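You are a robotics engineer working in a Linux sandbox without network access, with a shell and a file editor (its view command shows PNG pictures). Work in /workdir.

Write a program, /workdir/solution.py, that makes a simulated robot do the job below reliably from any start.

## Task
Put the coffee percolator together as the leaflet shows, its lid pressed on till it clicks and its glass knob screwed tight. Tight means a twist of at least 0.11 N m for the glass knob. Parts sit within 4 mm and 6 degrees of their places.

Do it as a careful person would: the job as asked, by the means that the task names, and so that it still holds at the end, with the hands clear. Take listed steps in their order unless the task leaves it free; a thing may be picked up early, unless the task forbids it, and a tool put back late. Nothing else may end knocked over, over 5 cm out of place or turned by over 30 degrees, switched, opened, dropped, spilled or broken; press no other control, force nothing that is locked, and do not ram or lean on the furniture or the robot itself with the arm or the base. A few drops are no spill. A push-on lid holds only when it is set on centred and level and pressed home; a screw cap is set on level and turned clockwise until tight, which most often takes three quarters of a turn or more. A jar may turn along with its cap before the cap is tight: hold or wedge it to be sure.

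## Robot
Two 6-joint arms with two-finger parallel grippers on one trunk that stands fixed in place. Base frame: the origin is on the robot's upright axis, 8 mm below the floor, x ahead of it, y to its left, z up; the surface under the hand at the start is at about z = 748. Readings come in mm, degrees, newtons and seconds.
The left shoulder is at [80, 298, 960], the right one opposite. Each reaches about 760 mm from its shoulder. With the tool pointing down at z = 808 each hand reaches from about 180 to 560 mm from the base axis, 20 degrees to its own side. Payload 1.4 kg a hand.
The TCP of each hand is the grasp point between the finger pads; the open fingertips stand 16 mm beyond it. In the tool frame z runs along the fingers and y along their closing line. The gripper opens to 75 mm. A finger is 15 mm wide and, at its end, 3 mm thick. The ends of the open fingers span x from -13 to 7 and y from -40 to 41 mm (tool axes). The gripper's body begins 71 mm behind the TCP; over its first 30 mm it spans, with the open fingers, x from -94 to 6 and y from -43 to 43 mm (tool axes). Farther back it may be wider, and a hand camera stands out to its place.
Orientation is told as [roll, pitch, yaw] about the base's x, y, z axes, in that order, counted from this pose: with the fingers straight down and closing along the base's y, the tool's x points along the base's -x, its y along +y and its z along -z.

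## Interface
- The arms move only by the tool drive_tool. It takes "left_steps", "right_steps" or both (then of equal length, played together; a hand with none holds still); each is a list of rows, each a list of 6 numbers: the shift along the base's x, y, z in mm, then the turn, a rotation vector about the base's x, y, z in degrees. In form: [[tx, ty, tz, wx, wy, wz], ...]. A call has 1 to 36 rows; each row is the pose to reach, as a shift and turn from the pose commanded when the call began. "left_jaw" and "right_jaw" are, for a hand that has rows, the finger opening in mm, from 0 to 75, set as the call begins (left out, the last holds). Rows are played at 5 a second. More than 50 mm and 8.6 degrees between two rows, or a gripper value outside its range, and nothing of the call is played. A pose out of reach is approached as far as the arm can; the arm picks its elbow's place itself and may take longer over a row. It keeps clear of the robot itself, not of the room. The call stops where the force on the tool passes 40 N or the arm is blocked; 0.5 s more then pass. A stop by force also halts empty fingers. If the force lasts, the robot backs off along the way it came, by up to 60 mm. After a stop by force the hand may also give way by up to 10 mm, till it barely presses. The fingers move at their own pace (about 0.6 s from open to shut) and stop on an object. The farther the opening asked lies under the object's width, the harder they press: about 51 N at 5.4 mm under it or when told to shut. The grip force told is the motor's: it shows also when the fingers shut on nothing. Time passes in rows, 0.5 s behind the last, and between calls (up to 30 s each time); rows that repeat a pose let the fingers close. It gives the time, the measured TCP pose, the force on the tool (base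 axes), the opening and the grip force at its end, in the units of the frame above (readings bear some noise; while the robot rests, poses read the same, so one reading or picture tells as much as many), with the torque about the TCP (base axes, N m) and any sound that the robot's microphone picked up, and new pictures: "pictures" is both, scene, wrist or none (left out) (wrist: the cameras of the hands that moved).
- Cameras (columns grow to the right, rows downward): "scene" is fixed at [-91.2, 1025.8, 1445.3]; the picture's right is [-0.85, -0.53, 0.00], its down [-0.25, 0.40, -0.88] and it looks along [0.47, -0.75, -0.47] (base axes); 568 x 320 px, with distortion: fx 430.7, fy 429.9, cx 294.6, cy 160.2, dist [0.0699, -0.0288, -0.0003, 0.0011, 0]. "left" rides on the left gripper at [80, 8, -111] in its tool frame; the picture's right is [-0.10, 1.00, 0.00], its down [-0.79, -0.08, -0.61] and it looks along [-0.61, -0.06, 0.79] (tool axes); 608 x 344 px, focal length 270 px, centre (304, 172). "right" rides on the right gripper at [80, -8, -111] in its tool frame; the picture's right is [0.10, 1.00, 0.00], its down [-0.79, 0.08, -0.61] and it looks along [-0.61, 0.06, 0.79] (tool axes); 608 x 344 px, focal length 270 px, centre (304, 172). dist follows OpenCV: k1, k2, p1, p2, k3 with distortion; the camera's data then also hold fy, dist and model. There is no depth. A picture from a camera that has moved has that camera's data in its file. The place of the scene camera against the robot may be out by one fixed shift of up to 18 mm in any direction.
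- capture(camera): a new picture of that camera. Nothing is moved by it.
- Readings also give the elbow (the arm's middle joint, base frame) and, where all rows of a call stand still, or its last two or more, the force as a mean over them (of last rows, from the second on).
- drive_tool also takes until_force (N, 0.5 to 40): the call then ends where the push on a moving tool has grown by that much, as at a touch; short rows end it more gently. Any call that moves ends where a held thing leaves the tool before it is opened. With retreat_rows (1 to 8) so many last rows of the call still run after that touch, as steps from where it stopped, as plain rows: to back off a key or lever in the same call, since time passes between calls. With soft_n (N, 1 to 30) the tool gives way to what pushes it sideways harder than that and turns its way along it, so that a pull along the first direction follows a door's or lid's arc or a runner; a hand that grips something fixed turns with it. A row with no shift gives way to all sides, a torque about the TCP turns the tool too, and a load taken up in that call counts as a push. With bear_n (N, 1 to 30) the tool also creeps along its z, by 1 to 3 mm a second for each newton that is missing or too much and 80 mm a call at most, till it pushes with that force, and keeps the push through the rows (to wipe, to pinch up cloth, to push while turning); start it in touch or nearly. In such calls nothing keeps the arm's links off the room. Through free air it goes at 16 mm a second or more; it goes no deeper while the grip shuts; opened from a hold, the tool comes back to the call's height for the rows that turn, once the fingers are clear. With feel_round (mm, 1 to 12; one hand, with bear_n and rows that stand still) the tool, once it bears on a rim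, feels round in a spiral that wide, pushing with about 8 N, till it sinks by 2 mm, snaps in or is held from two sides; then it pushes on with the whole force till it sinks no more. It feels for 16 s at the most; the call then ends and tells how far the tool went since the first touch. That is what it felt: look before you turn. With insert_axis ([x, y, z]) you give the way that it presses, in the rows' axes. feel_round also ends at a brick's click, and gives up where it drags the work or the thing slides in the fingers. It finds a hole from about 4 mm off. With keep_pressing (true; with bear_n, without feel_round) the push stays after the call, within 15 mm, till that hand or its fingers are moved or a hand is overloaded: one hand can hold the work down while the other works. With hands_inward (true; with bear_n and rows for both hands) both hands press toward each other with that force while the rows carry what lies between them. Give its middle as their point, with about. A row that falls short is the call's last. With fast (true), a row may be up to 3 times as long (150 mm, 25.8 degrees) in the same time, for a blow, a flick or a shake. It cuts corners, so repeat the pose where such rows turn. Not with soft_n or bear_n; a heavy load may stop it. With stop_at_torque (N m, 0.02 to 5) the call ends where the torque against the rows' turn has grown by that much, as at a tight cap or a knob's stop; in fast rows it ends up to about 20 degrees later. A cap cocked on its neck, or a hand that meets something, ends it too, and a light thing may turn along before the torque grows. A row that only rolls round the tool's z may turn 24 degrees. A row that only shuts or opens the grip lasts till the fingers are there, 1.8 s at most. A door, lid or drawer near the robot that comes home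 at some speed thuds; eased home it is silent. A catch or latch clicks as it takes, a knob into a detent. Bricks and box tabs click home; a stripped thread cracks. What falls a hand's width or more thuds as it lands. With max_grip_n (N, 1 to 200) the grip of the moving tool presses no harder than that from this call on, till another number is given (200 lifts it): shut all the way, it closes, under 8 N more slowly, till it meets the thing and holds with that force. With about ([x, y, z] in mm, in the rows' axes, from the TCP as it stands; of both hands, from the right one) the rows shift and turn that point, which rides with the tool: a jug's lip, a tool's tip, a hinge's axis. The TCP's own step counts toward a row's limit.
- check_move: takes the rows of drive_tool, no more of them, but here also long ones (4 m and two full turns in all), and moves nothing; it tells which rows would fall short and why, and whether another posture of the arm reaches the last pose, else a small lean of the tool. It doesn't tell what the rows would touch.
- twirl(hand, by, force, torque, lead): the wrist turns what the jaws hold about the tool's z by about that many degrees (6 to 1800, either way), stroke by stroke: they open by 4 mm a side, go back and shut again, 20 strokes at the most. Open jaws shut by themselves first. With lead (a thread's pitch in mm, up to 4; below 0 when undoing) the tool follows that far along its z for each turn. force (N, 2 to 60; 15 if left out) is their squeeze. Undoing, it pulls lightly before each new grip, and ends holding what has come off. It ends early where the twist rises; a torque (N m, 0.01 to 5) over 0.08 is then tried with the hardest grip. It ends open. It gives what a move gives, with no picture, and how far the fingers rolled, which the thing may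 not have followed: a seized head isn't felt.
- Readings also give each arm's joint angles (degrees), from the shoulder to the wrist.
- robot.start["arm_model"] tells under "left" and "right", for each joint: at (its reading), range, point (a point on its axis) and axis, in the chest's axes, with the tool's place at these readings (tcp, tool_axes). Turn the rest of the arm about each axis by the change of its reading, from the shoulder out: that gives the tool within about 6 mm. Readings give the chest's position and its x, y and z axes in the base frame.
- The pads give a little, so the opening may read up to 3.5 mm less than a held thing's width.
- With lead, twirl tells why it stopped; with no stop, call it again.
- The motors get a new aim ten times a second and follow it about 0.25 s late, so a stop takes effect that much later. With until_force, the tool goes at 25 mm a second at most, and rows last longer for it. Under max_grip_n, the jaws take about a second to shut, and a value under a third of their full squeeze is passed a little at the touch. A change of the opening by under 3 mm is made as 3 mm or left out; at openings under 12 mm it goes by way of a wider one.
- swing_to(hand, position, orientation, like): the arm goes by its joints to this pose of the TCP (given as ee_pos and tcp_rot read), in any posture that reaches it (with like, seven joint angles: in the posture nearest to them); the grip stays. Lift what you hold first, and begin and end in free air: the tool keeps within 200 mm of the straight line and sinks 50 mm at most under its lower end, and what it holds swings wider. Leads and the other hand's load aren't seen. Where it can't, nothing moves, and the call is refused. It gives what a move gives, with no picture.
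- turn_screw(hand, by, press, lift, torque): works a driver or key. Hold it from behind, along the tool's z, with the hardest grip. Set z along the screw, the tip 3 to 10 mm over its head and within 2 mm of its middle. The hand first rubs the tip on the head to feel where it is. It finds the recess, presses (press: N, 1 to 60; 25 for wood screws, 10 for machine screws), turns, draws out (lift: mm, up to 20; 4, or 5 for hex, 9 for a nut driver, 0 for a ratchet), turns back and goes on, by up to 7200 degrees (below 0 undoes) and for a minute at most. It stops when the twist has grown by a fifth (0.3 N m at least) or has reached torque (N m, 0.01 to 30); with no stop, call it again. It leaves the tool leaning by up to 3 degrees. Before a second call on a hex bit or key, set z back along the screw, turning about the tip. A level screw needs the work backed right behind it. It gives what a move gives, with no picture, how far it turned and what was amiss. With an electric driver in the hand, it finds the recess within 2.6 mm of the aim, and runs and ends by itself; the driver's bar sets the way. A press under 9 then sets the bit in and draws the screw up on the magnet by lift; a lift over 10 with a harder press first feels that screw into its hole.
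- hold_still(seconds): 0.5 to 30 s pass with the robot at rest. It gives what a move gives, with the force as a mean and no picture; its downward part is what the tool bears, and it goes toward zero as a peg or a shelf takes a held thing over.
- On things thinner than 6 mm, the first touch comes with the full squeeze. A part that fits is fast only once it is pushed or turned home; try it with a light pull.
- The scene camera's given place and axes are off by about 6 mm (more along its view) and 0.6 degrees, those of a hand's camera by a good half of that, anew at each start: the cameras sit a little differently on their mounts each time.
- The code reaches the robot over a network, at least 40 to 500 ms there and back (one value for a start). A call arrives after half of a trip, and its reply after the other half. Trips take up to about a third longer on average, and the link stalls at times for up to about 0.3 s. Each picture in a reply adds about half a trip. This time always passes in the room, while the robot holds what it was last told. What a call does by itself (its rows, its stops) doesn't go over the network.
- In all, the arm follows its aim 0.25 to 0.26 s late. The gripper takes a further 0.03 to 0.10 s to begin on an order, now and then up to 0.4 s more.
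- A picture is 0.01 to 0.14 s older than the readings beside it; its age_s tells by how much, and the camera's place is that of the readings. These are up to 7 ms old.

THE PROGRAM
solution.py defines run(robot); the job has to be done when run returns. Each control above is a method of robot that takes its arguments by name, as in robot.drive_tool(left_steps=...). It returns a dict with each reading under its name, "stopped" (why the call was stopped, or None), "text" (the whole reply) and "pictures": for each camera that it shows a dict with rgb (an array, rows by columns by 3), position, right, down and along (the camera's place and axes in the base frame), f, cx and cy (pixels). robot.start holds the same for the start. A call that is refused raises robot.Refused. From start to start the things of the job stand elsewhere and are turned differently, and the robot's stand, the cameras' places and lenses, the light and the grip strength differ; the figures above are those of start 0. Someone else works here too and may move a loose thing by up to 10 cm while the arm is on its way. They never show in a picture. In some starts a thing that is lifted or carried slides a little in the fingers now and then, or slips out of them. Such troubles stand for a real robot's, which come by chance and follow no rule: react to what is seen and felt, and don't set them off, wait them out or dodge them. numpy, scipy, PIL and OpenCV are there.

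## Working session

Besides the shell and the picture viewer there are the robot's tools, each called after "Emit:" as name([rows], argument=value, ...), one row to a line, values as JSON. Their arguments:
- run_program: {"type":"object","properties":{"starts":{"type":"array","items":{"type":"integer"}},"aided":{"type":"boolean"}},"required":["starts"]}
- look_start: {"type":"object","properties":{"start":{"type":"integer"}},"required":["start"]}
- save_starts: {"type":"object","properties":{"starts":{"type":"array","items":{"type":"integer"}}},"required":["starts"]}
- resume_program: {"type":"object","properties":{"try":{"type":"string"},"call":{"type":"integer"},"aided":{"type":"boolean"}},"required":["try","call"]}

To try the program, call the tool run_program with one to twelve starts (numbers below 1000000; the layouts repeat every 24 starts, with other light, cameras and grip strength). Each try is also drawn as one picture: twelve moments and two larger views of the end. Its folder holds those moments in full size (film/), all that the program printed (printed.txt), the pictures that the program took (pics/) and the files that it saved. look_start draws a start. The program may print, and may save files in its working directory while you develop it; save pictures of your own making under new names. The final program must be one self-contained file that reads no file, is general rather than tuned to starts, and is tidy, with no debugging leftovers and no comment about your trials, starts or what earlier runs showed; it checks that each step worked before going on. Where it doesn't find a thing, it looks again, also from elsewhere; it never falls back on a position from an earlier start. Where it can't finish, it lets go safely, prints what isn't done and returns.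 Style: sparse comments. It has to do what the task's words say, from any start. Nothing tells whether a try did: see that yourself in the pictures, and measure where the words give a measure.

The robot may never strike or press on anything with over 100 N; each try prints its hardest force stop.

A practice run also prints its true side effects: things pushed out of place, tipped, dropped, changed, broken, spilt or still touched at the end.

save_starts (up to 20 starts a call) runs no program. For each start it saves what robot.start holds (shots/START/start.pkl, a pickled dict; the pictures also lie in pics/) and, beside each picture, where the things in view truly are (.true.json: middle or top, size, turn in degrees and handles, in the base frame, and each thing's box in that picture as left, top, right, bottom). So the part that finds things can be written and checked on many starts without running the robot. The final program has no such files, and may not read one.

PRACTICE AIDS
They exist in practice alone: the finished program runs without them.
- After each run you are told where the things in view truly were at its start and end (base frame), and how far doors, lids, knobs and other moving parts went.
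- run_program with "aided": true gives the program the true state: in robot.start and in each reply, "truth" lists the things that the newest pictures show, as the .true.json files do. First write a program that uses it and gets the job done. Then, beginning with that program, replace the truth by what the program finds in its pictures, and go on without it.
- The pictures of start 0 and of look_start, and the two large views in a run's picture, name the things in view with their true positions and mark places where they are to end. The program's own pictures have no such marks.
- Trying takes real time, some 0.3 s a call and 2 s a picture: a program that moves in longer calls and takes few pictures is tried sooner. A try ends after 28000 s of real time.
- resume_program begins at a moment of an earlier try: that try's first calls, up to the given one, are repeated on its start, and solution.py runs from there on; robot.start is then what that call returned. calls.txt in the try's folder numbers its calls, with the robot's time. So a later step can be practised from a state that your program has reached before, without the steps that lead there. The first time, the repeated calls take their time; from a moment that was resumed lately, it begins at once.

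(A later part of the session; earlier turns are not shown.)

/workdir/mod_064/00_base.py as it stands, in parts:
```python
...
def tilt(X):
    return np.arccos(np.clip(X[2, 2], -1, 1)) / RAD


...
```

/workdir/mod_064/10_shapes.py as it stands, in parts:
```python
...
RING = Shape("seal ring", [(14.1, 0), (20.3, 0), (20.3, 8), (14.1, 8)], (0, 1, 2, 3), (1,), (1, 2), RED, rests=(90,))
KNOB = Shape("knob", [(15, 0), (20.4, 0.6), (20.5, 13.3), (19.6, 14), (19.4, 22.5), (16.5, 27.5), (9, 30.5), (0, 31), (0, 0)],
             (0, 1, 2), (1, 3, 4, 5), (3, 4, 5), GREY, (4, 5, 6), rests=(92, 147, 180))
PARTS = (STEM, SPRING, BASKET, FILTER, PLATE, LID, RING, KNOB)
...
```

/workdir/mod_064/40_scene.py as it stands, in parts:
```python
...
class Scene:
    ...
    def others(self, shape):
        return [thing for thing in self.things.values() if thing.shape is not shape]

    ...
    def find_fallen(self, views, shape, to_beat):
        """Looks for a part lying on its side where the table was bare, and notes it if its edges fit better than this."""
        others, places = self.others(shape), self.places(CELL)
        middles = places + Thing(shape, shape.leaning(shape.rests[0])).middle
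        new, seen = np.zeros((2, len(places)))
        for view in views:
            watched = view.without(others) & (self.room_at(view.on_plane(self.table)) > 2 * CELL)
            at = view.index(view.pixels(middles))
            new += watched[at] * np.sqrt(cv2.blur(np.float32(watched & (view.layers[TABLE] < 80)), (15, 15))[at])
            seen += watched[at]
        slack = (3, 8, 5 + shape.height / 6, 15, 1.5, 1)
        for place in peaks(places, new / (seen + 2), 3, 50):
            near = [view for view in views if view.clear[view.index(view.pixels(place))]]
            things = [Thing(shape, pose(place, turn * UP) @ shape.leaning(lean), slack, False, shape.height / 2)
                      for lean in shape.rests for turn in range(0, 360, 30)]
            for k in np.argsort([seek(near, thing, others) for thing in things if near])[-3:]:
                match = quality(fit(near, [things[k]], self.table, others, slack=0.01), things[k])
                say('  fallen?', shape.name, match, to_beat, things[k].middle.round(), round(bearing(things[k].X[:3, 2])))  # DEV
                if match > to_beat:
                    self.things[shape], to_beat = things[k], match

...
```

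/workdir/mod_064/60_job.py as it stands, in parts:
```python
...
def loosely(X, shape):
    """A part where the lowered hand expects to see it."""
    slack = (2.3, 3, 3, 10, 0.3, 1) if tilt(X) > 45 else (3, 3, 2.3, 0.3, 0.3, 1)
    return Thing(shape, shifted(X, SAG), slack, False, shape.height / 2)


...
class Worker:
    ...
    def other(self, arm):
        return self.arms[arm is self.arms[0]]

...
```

View /workdir/pics/m.png

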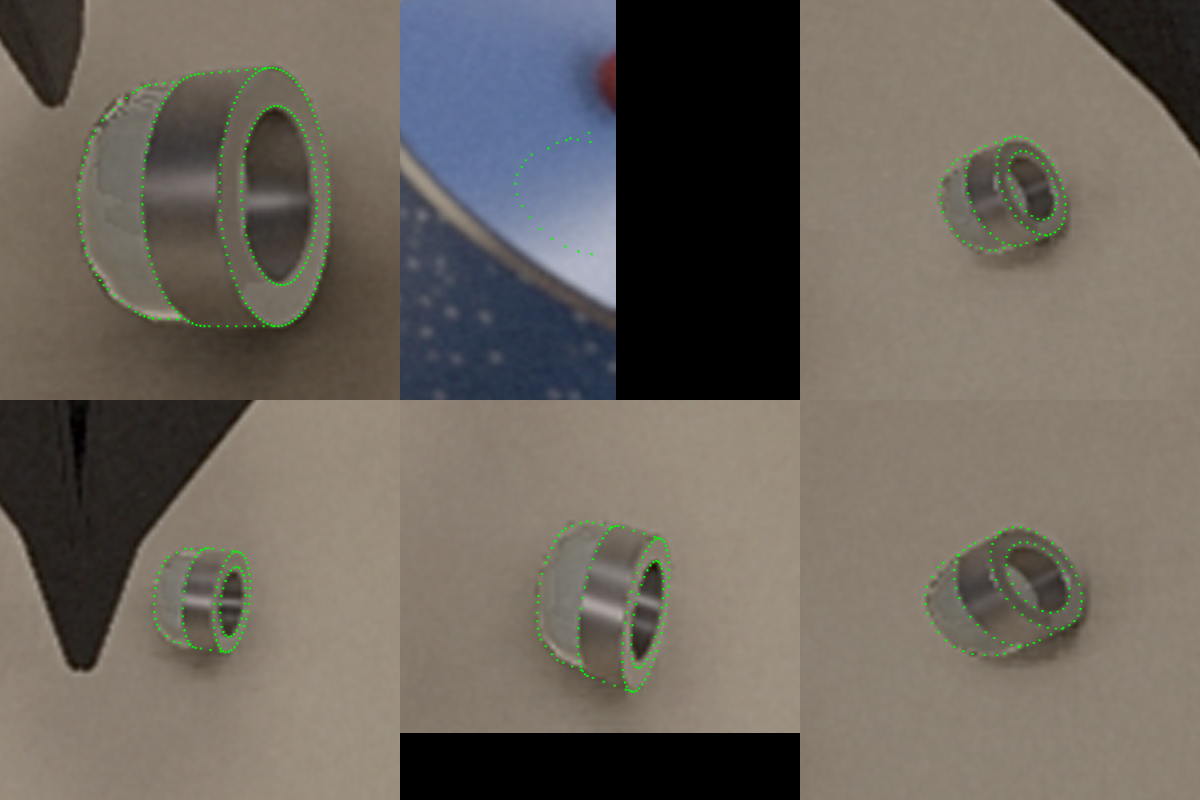

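```bash
cd /workdir && cat mod/50_plan.py
```

```text
# ---------------------------------------------------------------- planning

FINGERTIP, PAD = np.array([6.8, 0, 15.5]), np.array([1, 0, 8])
BACK = pose((0, 0, -55))
PITCHES = np.r_[15:45:3, 45:54:1.5, 54:60:0.75, 60:90:3]
STEM_TIP, TUBE_TOP, NECK_TOP = 161.0, 129.0, 180.0
RELAY_COST = 45
ARMS_APART = 55


@dataclass
class Handling:
    """How a part is gripped: across its middle, or by a wall at some radius.

    Meets, let_go and sits are heights of its foot above the pot's.
    """
    grips: tuple
    width: float
    force: float
    steepest: float
    meets: float
    let_go: float
    sits: float
    wall: float = 0
    fallen_grips: tuple = ()


HANDLING = {
    POT: Handling((128, 133, 138), 16, 200, 0, 0, 0, 0, wall=54),
    STEM: Handling((128,), 12, 40, 54, 150, 4, 4, fallen_grips=(128, 95, 35)),
    SPRING: Handling((9, 12), 15, 15, 50, STEM_TIP, 122, 70, fallen_grips=(10,)),
    BASKET: Handling((18, 26), 15, 40, 50, STEM_TIP, 118, 90),
    FILTER: Handling((13, 22), 22, 30, 45, STEM_TIP, 108, 93),
    PLATE: Handling((5, 7), 22, 40, 50, STEM_TIP, 137, 130),
    LID: Handling((22, 27), 26, 40, 36, 150, 142, 142),
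    RING: Handling((4,), 6, 15, 36, NECK_TOP, 176, 162, wall=17.2, fallen_grips=(4,)),
    KNOB: Handling((3.5, 8), 41, 25, 36, NECK_TOP, 178, 170.1, fallen_grips=(7,)),
}


def filled(pieces):
    points = np.vstack([(piece[:, None] * s + piece * (1 - s)).reshape(-1, 3) for piece in pieces for s in (0.17, 0.33, 0.5)])
    return thinned(np.vstack([*pieces, points]))


def thinned(points):
    return points[np.unique(np.round(points / 14), axis=0, return_index=True)[1]]


@lru_cache
def hand_points(opening):
    return filled([*hand_pieces(opening), *CAMERA_PIECES, grid((-80, -8), (-36, 36), (-275, -200))])


def forearm_points(arm, X):
    elbow, wrist = (frame[:3, 3] for frame in chain(arm.side, solve_joints(arm.side, X)[0])[2:4])
    aside = 30 * direction(bearing(wrist - elbow) + 90)
    return np.vstack([np.linspace(elbow, wrist, 10) - 35 * UP + side * aside for side in (-1, 0, 1)])


def strain(arm, X):
    """A cost for poses near or past the arm's limits."""
    errors = arm.errors.reshape(7, 6)
    q = solve_joints(arm.side, shifted(X, -errors[0, :3]))[0] - (errors[:6, 3:] * JOINT_AXES).sum(1)
    stretch = solve_joints(arm.side, X)[1] - np.clip(direction(q[..., 0]) @ errors[0, :3], -8, 3)
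    camera = (X @ arm.mount)[..., :3, 3] - errors[0, :3]
    past = np.max([np.maximum(JOINT_LOW - q, q - JOINT_HIGH).max(-1) * 4, stretch - FULL_STRETCH, 200 - stretch,
                   np.minimum(TRUNK_FRONT - camera[..., 0], TRUNK_TOP - camera[..., 2])], 0)
    return np.maximum(past + 24, 0) ** 2 / 40 + IMPOSSIBLE * (past > 0)


def grasp_pose(place, heading, pitch):
    X = tool_pose((0, 0, 0), heading, pitch)
    return shifted(X, place - apply(X, FINGERTIP) - 1.5 * ramp(pitch, 50, 27) * direction(heading))


def within_reach(arm, X, pivot=FINGERTIP, most=3, spare=0):
    """Leans the tool a little about the pivot if the elbow would otherwise not have this many degrees to spare."""
    leaning = (X @ pose(pivot, (0, -lean, 0)) @ pose(-pivot) for lean in np.arange(0, most + 0.1, 0.5))
    return next((Y for Y in leaning if (q := arm.joints_for(Y)) is not None and q[2] > JOINT_LOW[2] + spare), X)


def stages(poses):
    return [between(A, B, s) for A, B in zip(poses, poses[1:]) for s in np.linspace(0, 1, 2 + int(distance(A, B) / 25))[1:]]


def sweep(points, *poses):
    return np.vstack([apply(X, points) for X in stages(poses)])


def space_taken(arm, points, *poses):
    return thinned(np.vstack([part for X in (poses[0], *stages(poses)) for part in (apply(X, points), forearm_points(arm, X))]))


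def way_up(arm, X, points, posts, level):
    """The cost and end of the best straight way from X to where the hand and its load are above this level."""
    rise = level - apply(X, points)[:, 2].min()
    if rise <= 0:
        return 0, X
    inward = bearing(arm.root - X[:3, 3])
    options = []
    for back, aside in [(0, 0), *product((25, 60, 100, 160), (0, -50, 50))]:
        end = shifted(X, rise * UP + back * direction(inward + aside))
        cost = 3 * strain(arm, end) + back / 50
        if cost < IMPOSSIBLE:
            cost += nearness(gap_to(sweep(points, X, end), posts))
        options.append((cost, end))
        if cost < 4:
            break
    return min(options, key=first)


def route(scene, arm, start, goal, points, heights=(), but=()):
    """The cost and poses of a way that leads over everything, or at one of the given heights if that is clear."""
    posts = scene.posts(but)
    options = []
    for level in (*np.add(scene.table, heights), max(posts[1:, 3].max(initial=0), scene.table + 160) + 30):
        (up, A), (down, B) = (way_up(arm, X, points, posts, level) for X in (start, goal))
        across = sweep(points, A, B)
        sway = 4 + 8 * norm(A[2, :3] - B[2, :3])
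        cost = up + down + nearness(gap_to(across, posts) - sway) + scene.strangeness(across) + (level - scene.table) / 30
        cost += strain(arm, between(A, B, 0.5)) + IMPOSSIBLE * (across[:, 2].min() < scene.table + 10)
        options.append((cost, [X for X in (A, B) if X is not start and X is not goal] + [goal]))
    return min(options, key=first)


def work_costs(arm, shape, pot_foot):
    """For each pitch, the cost of putting the part into a pot that stands there."""
    handling = HANDLING[shape]
    X = pose(pot_foot + handling.grips[0] * UP, (0, 0, bearing(pot_foot - arm.root))) @ UPRIGHT_GRASPS
    costs = sum(strain(arm, shifted(X, height * UP)) for height in (handling.let_go, max(handling.meets, STEM_TIP) + 32))
    return costs + IMPOSSIBLE * (PITCHES > handling.steepest)


UPRIGHT_GRASPS = np.array([grasp_pose(np.zeros(3), 0, pitch) for pitch in PITCHES])


@dataclass(eq=False)
class Grasp:
    arm: Arm
    X: np.ndarray
    pitch: int
    height: float
    cost: float
    points: np.ndarray
    jaw: float
    pull: np.ndarray = None


@lru_cache
def approach_points(shape):
    return thinned(np.vstack([hand_points(HANDLING[shape].width + 22) - (0, 0, back) for back in (0, 22, 44, 66)]))


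def grounding(scene, X):
    gap = apply(X, np.vstack([CAMERA_PIECES[0], HAND_PIECES[0], FINGER_PIECES[2]]))[:, 2].min() - scene.table
    return max(10 - gap, 0) ** 2 / 4 + IMPOSSIBLE * (gap < 1)


def grasp_at(scene, shape, arm, X, pitch, height, cost):
    points = np.vstack([apply(X, approach_points(shape)), forearm_points(arm, X)])
    cost += grounding(scene, X) + scene.strangeness(points)
    low = points[points[:, 2] < max(scene.table + 230, X[2, 3])]
    return Grasp(arm, X, pitch, height, cost, low, HANDLING[shape].width + 22)


def fallen_poses(scene, thing, height, end):
    """Costs and poses for gripping a lying part, heading to its top (end 0) or foot (180) and leaning away from its foot."""
    handling, axis = HANDLING[thing.shape], thing.X[:3, 2]
    fingers = np.vstack(hand_pieces(handling.width + 22)[:2]) + (0, 0, 3)
    skews = (0, -25, 25) if thing.shape is SPRING else (0,)
    for side, aside, roll, pitch in product({-handling.wall, handling.wall}, skews, span(90, 15), range(-38, 60, 6)):
        X = pose(apply(thing.X, height * UP), roll * axis) @ tool_pose((0, 0, 0), bearing(axis) + end + aside, pitch)
        X = X @ pose((0, side, 0) - PAD)
        slope, too_low = abs(X[2, 1]), max(scene.table + 2 - apply(X, fingers)[:, 2].min(), 0)
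        if slope < 0.55 and too_low < 5:
            yield abs(aside) / 3 + 20 * slope + too_low + (58 - pitch if end else pitch + 38), shifted(X, too_low * UP)


def fallen_grasps(scene, thing, arm, height, end):
    options = []
    for cost, X in fallen_poses(scene, thing, height, end):
        cost += 2 * strain(arm, np.array([X, X @ BACK])).max()
        if cost < IMPOSSIBLE:
            grasp = grasp_at(scene, thing.shape, arm, X, 0, height, cost)
            if thing.shape is STEM:
                grasp.cost += nearness(hands_gap(grasp.points, apply(thing.X, STEM.hull[STEM.hull[:, 2] < 10])) - 3)
            line_of_sight = apply(X, np.linspace(arm.mount[:3, 3], PAD, 10)[:-3])
            options.append(replace(grasp, points=np.vstack([grasp.points, line_of_sight])))
    return sorted(options, key=lambda grasp: grasp.cost)


def far_grasps(scene, shape, foot):
    """Rolled on its side the hand reaches farther, and its shut fingertips can pull a part nearer by the hole."""
    options, height = [], shape.height + 2
    for arm, aside, roll, pitch in product(scene.arms, span(24, 12), (-60, 60, -80, 80), range(44, 78, 2)):
        out = direction(bearing(foot - arm.root))
        X = tool_pose((0, 0, 0), bearing(out) + aside, pitch) @ pose(turn=roll * UP)
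        X = shifted(X, foot + height * UP + 3 * out - apply(X, FINGERTIP))
        if (cost := 2 * strain(arm, X) + 2 * pitch + abs(aside) / 3) < IMPOSSIBLE:
            grasp = grasp_at(scene, shape, arm, X, -1, height, cost)
            options.append(replace(grasp, points=np.vstack([grasp.points, grasp.points - 55 * out]), jaw=0, pull=-55 * out))
    return options


def grasps(scene, shape, foot):
    """All ways to get at a part that stands there, cheapest first."""
    handling = HANDLING[shape]
    options = []
    for arm, aside, height, side in product(scene.arms, span(60, 12), handling.grips, {-handling.wall, handling.wall}):
        heading = bearing(foot - arm.root) + aside
        poses = pose(foot + height * UP + side * direction(heading + 90), (0, 0, heading)) @ UPRIGHT_GRASPS
        costs = (abs(PITCHES - (40 if shape in (POT, STEM) else 24)) / 6) ** 1.5 + (aside / 25) ** 2
        costs += 2 * np.maximum(strain(arm, poses), strain(arm, poses @ BACK))
        costs += 3 * (height - handling.grips[0]) + max(-arm.side * foot[1], 0) / 30
        if shape is POT:
            wall_spanned = (POT_HEIGHT - height) * np.tan(PITCHES * RAD)
            costs += IMPOSSIBLE * ((wall_spanned > 33) | (abs(np.cos((heading - scene.handle) * RAD)) < 0.55))
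        options += [grasp_at(scene, shape, arm, poses[k], k, height, costs[k]) for k in np.flatnonzero(costs < IMPOSSIBLE)]
    if shape not in (POT, STEM, SPRING, KNOB) and all(grasp.cost > 2 * RELAY_COST for grasp in options):
        options = far_grasps(scene, shape, foot) or options
    return sorted((grasp for grasp in options if grasp.cost < IMPOSSIBLE), key=lambda grasp: grasp.cost)


def best_grasp(options, shape, posts, pot_foot=None):
    """The cheapest grasp among the posts, and its cost. Given the pot's place, it must also serve to put the part in."""
    best, work = (IMPOSSIBLE, None), {}
    for grasp in options:
        cost = grasp.cost
        if cost >= best[0]:
            break
        if pot_foot is not None:
            if grasp.arm not in work:
                work[grasp.arm] = work_costs(grasp.arm, shape, pot_foot)
            cost += work[grasp.arm][grasp.pitch]
        if cost < best[0]:
            best = min(best, (cost + nearness(gap_to(grasp.points, posts)), grasp), key=first)
    return best


class Outlook:
    """Rates how hard the rest of the job would be with one thing standing elsewhere."""

    def __init__(self, scene, moved):
        self.scene, self.moved = scene, moved
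        self.parts = [shape for shape in PARTS if shape in scene.things or shape is moved]
        self.options, self.posts = {}, {}
        for i, shape in enumerate(self.parts):
            self.posts[shape] = scene.posts([moved, *self.parts[:i + 1]])
            if shape is not moved:
                options = grasps(scene, shape, scene.things[shape].foot)
                for grasp in options:
                    grasp.cost += min(nearness(gap_to(grasp.points, self.posts[shape])), 2 * RELAY_COST)
                self.options[shape] = sorted(options, key=lambda grasp: grasp.cost)

    def reach_cost(self, places):
        near, far = np.sort([norm((places - arm.root)[..., :2], axis=-1) for arm in self.scene.arms], 0)
        cost = np.maximum(abs(near - 420) - 50, 0) ** 2 / 300
        return cost + np.maximum(far - 540, 0) ** 2 / (600 if self.moved is POT else 6000)

    def cost(self, foot, turn=0):
        own = self.scene.posts_of(self.moved, foot, turn)
        pot_foot = foot if self.moved is POT else self.scene.things[POT].foot
        total = self.reach_cost(foot)
        for shape in self.parts:
            if shape is self.moved:
                return total + best_grasp(grasps(self.scene, shape, foot), shape, self.posts[shape], pot_foot)[0]
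            effort = best_grasp(self.options[shape], shape, own, pot_foot)[0]
            if effort > RELAY_COST:
                effort = min(effort, RELAY_COST + best_grasp(self.options[shape], shape, own)[0], 300)
            total += effort
        return total

    def free_places(self, arm, count):
        places, posts = self.scene.places(10), self.scene.posts([self.moved])
        places = places[norm((places - arm.root)[:, :2], axis=1) < 670]
        gap = (norm(places[:, None, :2] - posts[:, :2], axis=2) - posts[:, 2]).min(1) - self.moved.radius
        room = self.scene.room_at(places) - self.moved.radius
        costs = self.reach_cost(places) + np.maximum(70 - gap, 0) ** 2 / 100 + np.maximum(45 - room, 0) ** 2 / 60
        return peaks(places, (gap > 14) * (room > 8) / (1 + costs), count, 25 if self.moved is POT else 50)


def stand_for(outlook, start, hold):
    """The best place to set down a held thing: its cost, the poses that lead to just above it, and the turn."""
    scene, shape, arm, Z = outlook.scene, hold.shape, hold.arm, hold.Z
    held = start @ Z
    body = np.vstack([shape.hull, apply(pose(turn=(0, 0, scene.handle - bearing(held[:3, 0]))), np.vstack([HANDLE, SPOUT]))])
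    points = np.vstack([hand_points(HANDLING[shape].width + 22), apply(Z, body if shape is POT else shape.hull)])
    posts, options = scene.posts([shape]), []
    for foot in outlook.free_places(arm, 40 if shape is POT else 12):
        later = None
        for cost, aside, lean in hold.stances():
            heading = bearing(foot - arm.root) + aside
            down, turn = pose(foot, (0, 0, heading)) @ shape.leaning(lean) @ inv(Z), heading - bearing(held[:3, 0])
            X = shifted(down, 14 * UP)
            near = np.vstack([apply(down, points), apply(down @ BACK, hand_points(50))])
            cost += strain(arm, np.array([X, down @ BACK])).max() + grounding(scene, down)
            cost += nearness(gap_to(near, posts)) + scene.strangeness(near)
            if cost < IMPOSSIBLE:
                later = outlook.cost(foot, turn) if later is None or shape is POT else later
                options.append((cost + later + norm(foot - held[:3, 3]) / 60, X, turn))
    best = (3 * IMPOSSIBLE, None, 0)
    for cost, X, turn in sorted(options, key=first)[:40]:
        if cost < best[0]:
            way, poses = route(scene, arm, start, X, points, (14, 60), [shape])
            best = min(best, (cost + way, poses, turn), key=first)
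    return best


def looking_at(arm, target, heading, pitch, away):
    X = tool_pose((0, 0, 0), heading, pitch)
    return shifted(X, target - apply(X @ arm.mount, away * unit(np.array([0, -0.12, 1]))))


def hands_gap(points, others):
    return cKDTree(others).query(points, distance_upper_bound=200)[0].min()


def lookout(scene, arm, target, busy, heading_of_other, best_pitch):
    """A pose from which this arm sees the target well and from the side, clear of the other arm's points."""
    points, posts = hand_points(75), scene.posts()
    options = []
    for aside, pitch, away in product(span(45, 15), (20, 30, 40), (250, 280, 320, 370, 430)):
        heading = bearing(target - arm.root) + aside
        X = looking_at(arm, target, heading, pitch, away)
        cost = strain(arm, X) + away / 20 + abs(pitch - best_pitch) / 3 + abs(aside) / 20
        cost += 20 * np.cos((heading - heading_of_other) * RAD) ** 2
        if cost < min(options, key=first, default=[IMPOSSIBLE])[0]:
            cost += nearness(gap_to(apply(X, points), posts) - 12)
            cost += nearness(hands_gap(space_taken(arm, points, X), busy) - ARMS_APART + 10)
        options.append((cost, X))
    return min(options, key=first)[1]
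```

```bash
cd /workdir && python3 - <<'EOF'
from dev.ed import sub
sub('10','[(15, 0), (20.4, 0.6), (20.5, 13.3)','[(14.2, 0), (20.4, 0.5), (20.5, 13.3)')
sub('10','rests=(92, 147, 180)','rests=(92, 108, 128, 147, 175)')
sub('40','''        others, places = self.others(shape), self.places(CELL)
        middles''','''        others = [replace(other, shape=CLOSED_POT) if other.shape is POT else other for other in self.others(shape)]
        places = self.places(CELL)
        middles''')
sub('40','slack = (3, 8, 5 + shape.height / 6, 15, 1.5, 1)','slack = (3, 8, 5 + shape.height / 6, 15, 0.5 + len(shape.rests), 1)')
sub('60','slack = (2.3, 3, 3, 10, 0.3, 1) if tilt(X) > 45','slack = (2.3, 3, 3, 10, 3 if shape is KNOB else 0.3, 1) if tilt(X) > 45')
EOF
time python3 -m dev.fk | grep -v "fallen? knob 0.[12]"; cat dev/knobstat.py; for r in 049 050 063 064; do python3 dev/knobstat.py $r; done
```

```text
{'pot': array([381.1 ,  88.3 , 740.25])} 740.2461798349754
== survey 0
  find pot 0.29 [356.37  72.36 740.39] 0.4075672
  find knob 0.18 [ 409.51 -130.27  740.29] 0.46765047
  fallen? knob 0.569161 0.47 [ 408. -132.  756.] -70
  fallen? knob 0.5731984 0.569161 [ 407. -132.  757.] -169
  fallen? knob 0.5704129 0.5731984 [ 408. -132.  756.] -71
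  fallen? knob 0.34396437 0.5731984 [399. 135. 778.] -23
  fallen? knob 0.3282157 0.5731984 [391. 137. 764.] 153
(array([ 407.43, -132.06,  756.64]), np.float64(178.10442946867343)) 145.0
== survey 1
  find pot 0.29 [356.28  71.59 740.43] 0.40120095
  find knob 0.17 [446.48 -60.45 740.27] 0.4102174
  fallen? knob 0.396604 0.47 [447. -64. 759.] 126
  fallen? knob 0.6327155 0.47 [446. -58. 761.] 106
  fallen? knob 0.6333249 0.6327155 [446. -58. 761.] 106
(array([446.46, -58.13, 760.83]), np.float64(106.64653543641049)) 145.0
== survey 2
  find pot 0.24 [356.84  71.57 740.54] 0.37519094
  find knob 0.21 [448.32 -60.08 740.35] 0.38064215
  fallen? knob 0.34667507 0.47 [448. -58. 761.] -147
  fallen? knob 0.613017 0.47 [446. -58. 761.] 107
  fallen? knob 0.6167856 0.613017 [446. -58. 761.] 107
(array([446.27, -58.24, 761.08]), np.float64(105.75950583027284)) 145.0
== survey 3
  find pot 0.28 [356.18  71.88 740.41] 0.42502204
  find knob 0.2 [448.19 -57.21 740.27] 0.4628469
  fallen? knob 0.6371048 0.47 [446. -58. 761.] 107
  fallen? knob 0.42757246 0.6371048 [448. -65. 763.] 122
  fallen? knob 0.61544496 0.6371048 [446. -58. 761.] 106
  fallen? knob 0.3053363 0.6371048 [392. 135. 760.] 158
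(array([445.77, -58.04, 761.33]), np.float64(106.36985183502237)) 145.0
== survey 4
  find pot 0.24 [356.65  71.72 740.53] 0.3673205
  find knob 0.18 [447.42 -58.47 740.3 ] 0.41637343
  fallen? knob 0.3817734 0.47 [447. -58. 761.] -149
  fallen? knob 0.58507437 0.47 [446. -58. 761.] 108
  fallen? knob 0.5978714 0.58507437 [446. -58. 761.] 106
(array([446.41, -57.85, 760.86]), np.float64(106.43468465214596)) 145.0
import glob,re,sys,numpy as np
for f in sorted(glob.glob('runs/0[4-9]*/log.txt')):
    if int(f[5:8])<int(sys.argv[1]): continue
    out=[];tot=0;H=[];T=[];free=[]
    for l in open(f):
        m=re.search(r' twist (\d+) (\d+) \[(.*?)\] \[(.*?)\]',l)
        if m:
            t=eval(m[3])[2];tot+=int(m[1]);out.append(('%s:%d'%(m[1],t*100+.5)) if m[2]=='6' else '*%d'%(t*100+.5))
            if m[2]=='6': free.append(t)
        m=re.search(r' seat knob \[(.*?)\].*?(T\[(.*?)\].*)?$',l)
        if m: H.append(float(m[1].split()[2]));T.append(m[3] and m[3].split()[2]);out.append('|%.1f'%(H[-1]-170))
    if H: print(f[5:-8].replace('start',''),tot,'h0 %.1f'%(H[0]-170),'med %d'%(np.median(free)*100),'T',T[-1],' '.join(out[-11:]),'EARLY' if any('*' in o for o in out[:-11]) else '')
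049_249 741 h0 6.9 med 8 T 170. 15:9 15:11 15:12 15:5 |-0.5 15:5 15:8 15:8 15:24 *33 |-0.5 
049_276 753 h0 5.6 med 8 T 170. 15:8 15:9 |-1.1 15:6 15:6 15:3 15:27 *17 *21 *29 |0.4 
049_277 741 h0 6.0 med 9 T 170. 15:11 15:7 15:8 15:5 |-1.1 15:5 15:8 15:12 15:26 *34 |0.9 
049_278 741 h0 6.4 med 8 T 170. 15:6 15:7 15:7 15:11 |-0.6 15:8 15:10 15:15 15:24 *34 |-0.7 
049_279 741 h0 5.4 med 7 T 170. 15:6 15:7 15:6 15:6 |-1.6 15:5 15:10 15:11 15:24 *36 |0.7 
049_280 756 h0 5.9 med 8 T 170. 15:9 15:10 15:15 |-0.7 15:8 15:8 15:10 15:7 15:24 *30 |1.4 
049_281 741 h0 6.2 med 9 T 170. 15:11 15:8 15:12 15:7 |-0.7 15:7 15:12 15:12 15:26 *31 |1.0 
049_282 747 h0 6.1 med 8 T 170. 15:7 15:7 15:9 15:25 *26 *28 |1.9 |2.0 |3.6 |23.0 |41.0 
049_283 741 h0 6.0 med 8 T 170. 15:6 15:10 15:11 15:8 |-0.1 15:8 15:10 15:8 15:24 *31 |0.8 
049_285 741 h0 5.5 med 7 T 171. 15:7 15:5 15:4 15:2 |-1.1 15:7 15:7 15:4 15:26 *34 |0.8 
049_286 747 h0 6.4 med 9 T 170. 15:14 15:10 15:7 |-0.5 15:9 15:9 15:9 15:22 *21 *32 |0.7 
050_284 741 h0 5.7 med 8 T 170. 15:11 15:8 15:8 15:9 |-1.3 15:4 15:10 15:6 15:28 *31 |0.8 
050_287 747 h0 6.7 med 8 T 170. 15:9 15:8 15:9 |-0.1 15:6 15:10 15:9 15:29 *22 *34 |1.0 
050_288 741 h0 4.1 med 7 T 170. 15:8 15:7 15:6 15:7 |-3.1 15:7 15:7 15:6 15:27 *34 |-1.9 
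050_289 726 h0 5.2 med 7 T 170. 15:3 15:7 15:7 15:5 15:9 |-1.9 15:9 15:9 15:26 *36 |1.8 
050_290 726 h0 6.3 med 6 T 170. 15:5 15:6 15:8 15:3 15:5 |-0.5 15:6 15:8 15:23 *36 |1.4 
050_291 741 h0 6.5 med 9 T 170. 15:7 15:10 15:10 15:5 |-0.6 15:12 15:9 15:9 15:26 *33 |1.0 
050_292 741 h0 5.5 med 7 T 170. 15:6 15:5 15:7 15:6 |-1.2 15:7 15:6 15:7 15:27 *34 |1.1 
050_293 741 h0 6.3 med 9 T 170. 15:8 15:12 15:10 15:9 |-0.4 15:9 15:11 15:6 15:22 *39 |-0.5 
050_294 741 h0 6.2 med 8 T 171. 15:6 15:7 15:8 15:11 |-0.7 15:9 15:10 15:9 15:24 *36 |-1.0 
050_295 741 h0 6.2 med 9 T 170. 15:8 15:9 15:8 15:8 |-0.8 15:7 15:8 15:8 15:29 *35 |0.9 
050_296 741 h0 5.4 med 8 T 170. 15:7 15:7 15:8 15:4 |-1.3 15:6 15:12 15:13 15:27 *37 |0.7 
050_299 741 h0 5.4 med 8 T 170. 15:11 15:7 15:7 15:6 |-1.2 15:5 15:9 15:3 15:31 *41 |0.4 
063_1037 741 h0 6.9 med 9 T 170. 15:10 15:6 15:11 15:8 |0.3 15:9 15:3 15:8 15:28 *36 |0.1 
063_1042 747 h0 7.0 med 7 T 170. 15:6 15:6 15:9 |0.0 15:6 15:7 15:14 15:28 *25 *32 |-0.4 
063_1059 741 h0 7.3 med 8 T 170. 15:10 |-0.2 15:7 15:8 15:28 *33 |2.2 |2.3 |3.7 |15.7 |39.8 
063_1085 741 h0 7.1 med 8 T 170. 15:8 15:11 15:12 15:6 |0.0 15:10 15:7 15:7 15:28 *30 |-0.2 
063_1102 387 h0 7.4 med 11 T 173. |5.6 45:11 30:11 |4.8 45:12 30:9 |3.8 45:24 *20 *30 |3.9 
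063_506 741 h0 6.3 med 8 T 170. 15:4 15:8 15:5 15:11 |-1.0 15:7 15:10 15:6 15:24 *38 |-0.6 
064_1010 759 h0 7.2 med 8 T 170. |0.4 15:6 15:10 15:8 15:28 *26 *20 *33 |-0.3 *31 |0.9 
064_1059 747 h0 7.3 med 9 T 170. 15:9 15:9 15:29 *31 |-0.5 *31 |1.4 |1.7 |2.0 |16.3 |38.6 
064_1102 753 h0 7.4 med 9 T 170. 15:11 15:10 |0.4 15:12 15:7 15:28 *33 |0.1 *27 *33 |0.6 
067_528 747 h0 6.9 med 8 T 170. 15:7 15:5 |0.2 15:9 15:9 15:7 15:30 *34 |-0.4 *32 |0.8 
067_534 747 h0 6.4 med 9 T 170. |0.4 15:10 15:12 |0.0 15:12 15:24 |-0.3 *34 |-0.3 *34 |-0.3 
050_284 741 h0 5.7 med 8 T 170. 15:11 15:8 15:8 15:9 |-1.3 15:4 15:10 15:6 15:28 *31 |0.8 
050_287 747 h0 6.7 med 8 T 170. 15:9 15:8 15:9 |-0.1 15:6 15:10 15:9 15:29 *22 *34 |1.0 
050_288 741 h0 4.1 med 7 T 170. 15:8 15:7 15:6 15:7 |-3.1 15:7 15:7 15:6 15:27 *34 |-1.9 
050_289 726 h0 5.2 med 7 T 170. 15:3 15:7 15:7 15:5 15:9 |-1.9 15:9 15:9 15:26 *36 |1.8 
050_290 726 h0 6.3 med 6 T 170. 15:5 15:6 15:8 15:3 15:5 |-0.5 15:6 15:8 15:23 *36 |1.4 
050_291 741 h0 6.5 med 9 T 170. 15:7 15:10 15:10 15:5 |-0.6 15:12 15:9 15:9 15:26 *33 |1.0 
050_292 741 h0 5.5 med 7 T 170. 15:6 15:5 15:7 15:6 |-1.2 15:7 15:6 15:7 15:27 *34 |1.1 
050_293 741 h0 6.3 med 9 T 170. 15:8 15:12 15:10 15:9 |-0.4 15:9 15:11 15:6 15:22 *39 |-0.5 
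050_294 741 h0 6.2 med 8 T 171. 15:6 15:7 15:8 15:11 |-0.7 15:9 15:10 15:9 15:24 *36 |-1.0 
050_295 741 h0 6.2 med 9 T 170. 15:8 15:9 15:8 15:8 |-0.8 15:7 15:8 15:8 15:29 *35 |0.9 
050_296 741 h0 5.4 med 8 T 170. 15:7 15:7 15:8 15:4 |-1.3 15:6 15:12 15:13 15:27 *37 |0.7 
050_299 741 h0 5.4 med 8 T 170. 15:11 15:7 15:7 15:6 |-1.2 15:5 15:9 15:3 15:31 *41 |0.4 
063_1037 741 h0 6.9 med 9 T 170. 15:10 15:6 15:11 15:8 |0.3 15:9 15:3 15:8 15:28 *36 |0.1 
063_1042 747 h0 7.0 med 7 T 170. 15:6 15:6 15:9 |0.0 15:6 15:7 15:14 15:28 *25 *32 |-0.4 
063_1059 741 h0 7.3 med 8 T 170. 15:10 |-0.2 15:7 15:8 15:28 *33 |2.2 |2.3 |3.7 |15.7 |39.8 
063_1085 741 h0 7.1 med 8 T 170. 15:8 15:11 15:12 15:6 |0.0 15:10 15:7 15:7 15:28 *30 |-0.2 
063_1102 387 h0 7.4 med 11 T 173. |5.6 45:11 30:11 |4.8 45:12 30:9 |3.8 45:24 *20 *30 |3.9 
063_506 741 h0 6.3 med 8 T 170. 15:4 15:8 15:5 15:11 |-1.0 15:7 15:10 15:6 15:24 *38 |-0.6 
064_1010 759 h0 7.2 med 8 T 170. |0.4 15:6 15:10 15:8 15:28 *26 *20 *33 |-0.3 *31 |0.9 
064_1059 747 h0 7.3 med 9 T 170. 15:9 15:9 15:29 *31 |-0.5 *31 |1.4 |1.7 |2.0 |16.3 |38.6 
064_1102 753 h0 7.4 med 9 T 170. 15:11 15:10 |0.4 15:12 15:7 15:28 *33 |0.1 *27 *33 |0.6 
067_528 747 h0 6.9 med 8 T 170. 15:7 15:5 |0.2 15:9 15:9 15:7 15:30 *34 |-0.4 *32 |0.8 
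067_534 747 h0 6.4 med 9 T 170. |0.4 15:10 15:12 |0.0 15:12 15:24 |-0.3 *34 |-0.3 *34 |-0.3 
063_1037 741 h0 6.9 med 9 T 170. 15:10 15:6 15:11 15:8 |0.3 15:9 15:3 15:8 15:28 *36 |0.1 
063_1042 747 h0 7.0 med 7 T 170. 15:6 15:6 15:9 |0.0 15:6 15:7 15:14 15:28 *25 *32 |-0.4 
063_1059 741 h0 7.3 med 8 T 170. 15:10 |-0.2 15:7 15:8 15:28 *33 |2.2 |2.3 |3.7 |15.7 |39.8 
063_1085 741 h0 7.1 med 8 T 170. 15:8 15:11 15:12 15:6 |0.0 15:10 15:7 15:7 15:28 *30 |-0.2 
063_1102 387 h0 7.4 med 11 T 173. |5.6 45:11 30:11 |4.8 45:12 30:9 |3.8 45:24 *20 *30 |3.9 
063_506 741 h0 6.3 med 8 T 170. 15:4 15:8 15:5 15:11 |-1.0 15:7 15:10 15:6 15:24 *38 |-0.6 
064_1010 759 h0 7.2 med 8 T 170. |0.4 15:6 15:10 15:8 15:28 *26 *20 *33 |-0.3 *31 |0.9 
064_1059 747 h0 7.3 med 9 T 170. 15:9 15:9 15:29 *31 |-0.5 *31 |1.4 |1.7 |2.0 |16.3 |38.6 
064_1102 753 h0 7.4 med 9 T 170. 15:11 15:10 |0.4 15:12 15:7 15:28 *33 |0.1 *27 *33 |0.6 
067_528 747 h0 6.9 med 8 T 170. 15:7 15:5 |0.2 15:9 15:9 15:7 15:30 *34 |-0.4 *32 |0.8 
067_534 747 h0 6.4 med 9 T 170. |0.4 15:10 15:12 |0.0 15:12 15:24 |-0.3 *34 |-0.3 *34 |-0.3 
064_1010 759 h0 7.2 med 8 T 170. |0.4 15:6 15:10 15:8 15:28 *26 *20 *33 |-0.3 *31 |0.9 
064_1059 747 h0 7.3 med 9 T 170. 15:9 15:9 15:29 *31 |-0.5 *31 |1.4 |1.7 |2.0 |16.3 |38.6 
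064_1102 753 h0 7.4 med 9 T 170. 15:11 15:10 |0.4 15:12 15:7 15:28 *33 |0.1 *27 *33 |0.6 
067_528 747 h0 6.9 med 8 T 170. 15:7 15:5 |0.2 15:9 15:9 15:7 15:30 *34 |-0.4 *32 |0.8 
067_534 747 h0 6.4 med 9 T 170. |0.4 15:10 15:12 |0.0 15:12 15:24 |-0.3 *34 |-0.3 *34 |-0.3 
real	1m46.394s
user	1m46.221s
sys	0m0.154s
```

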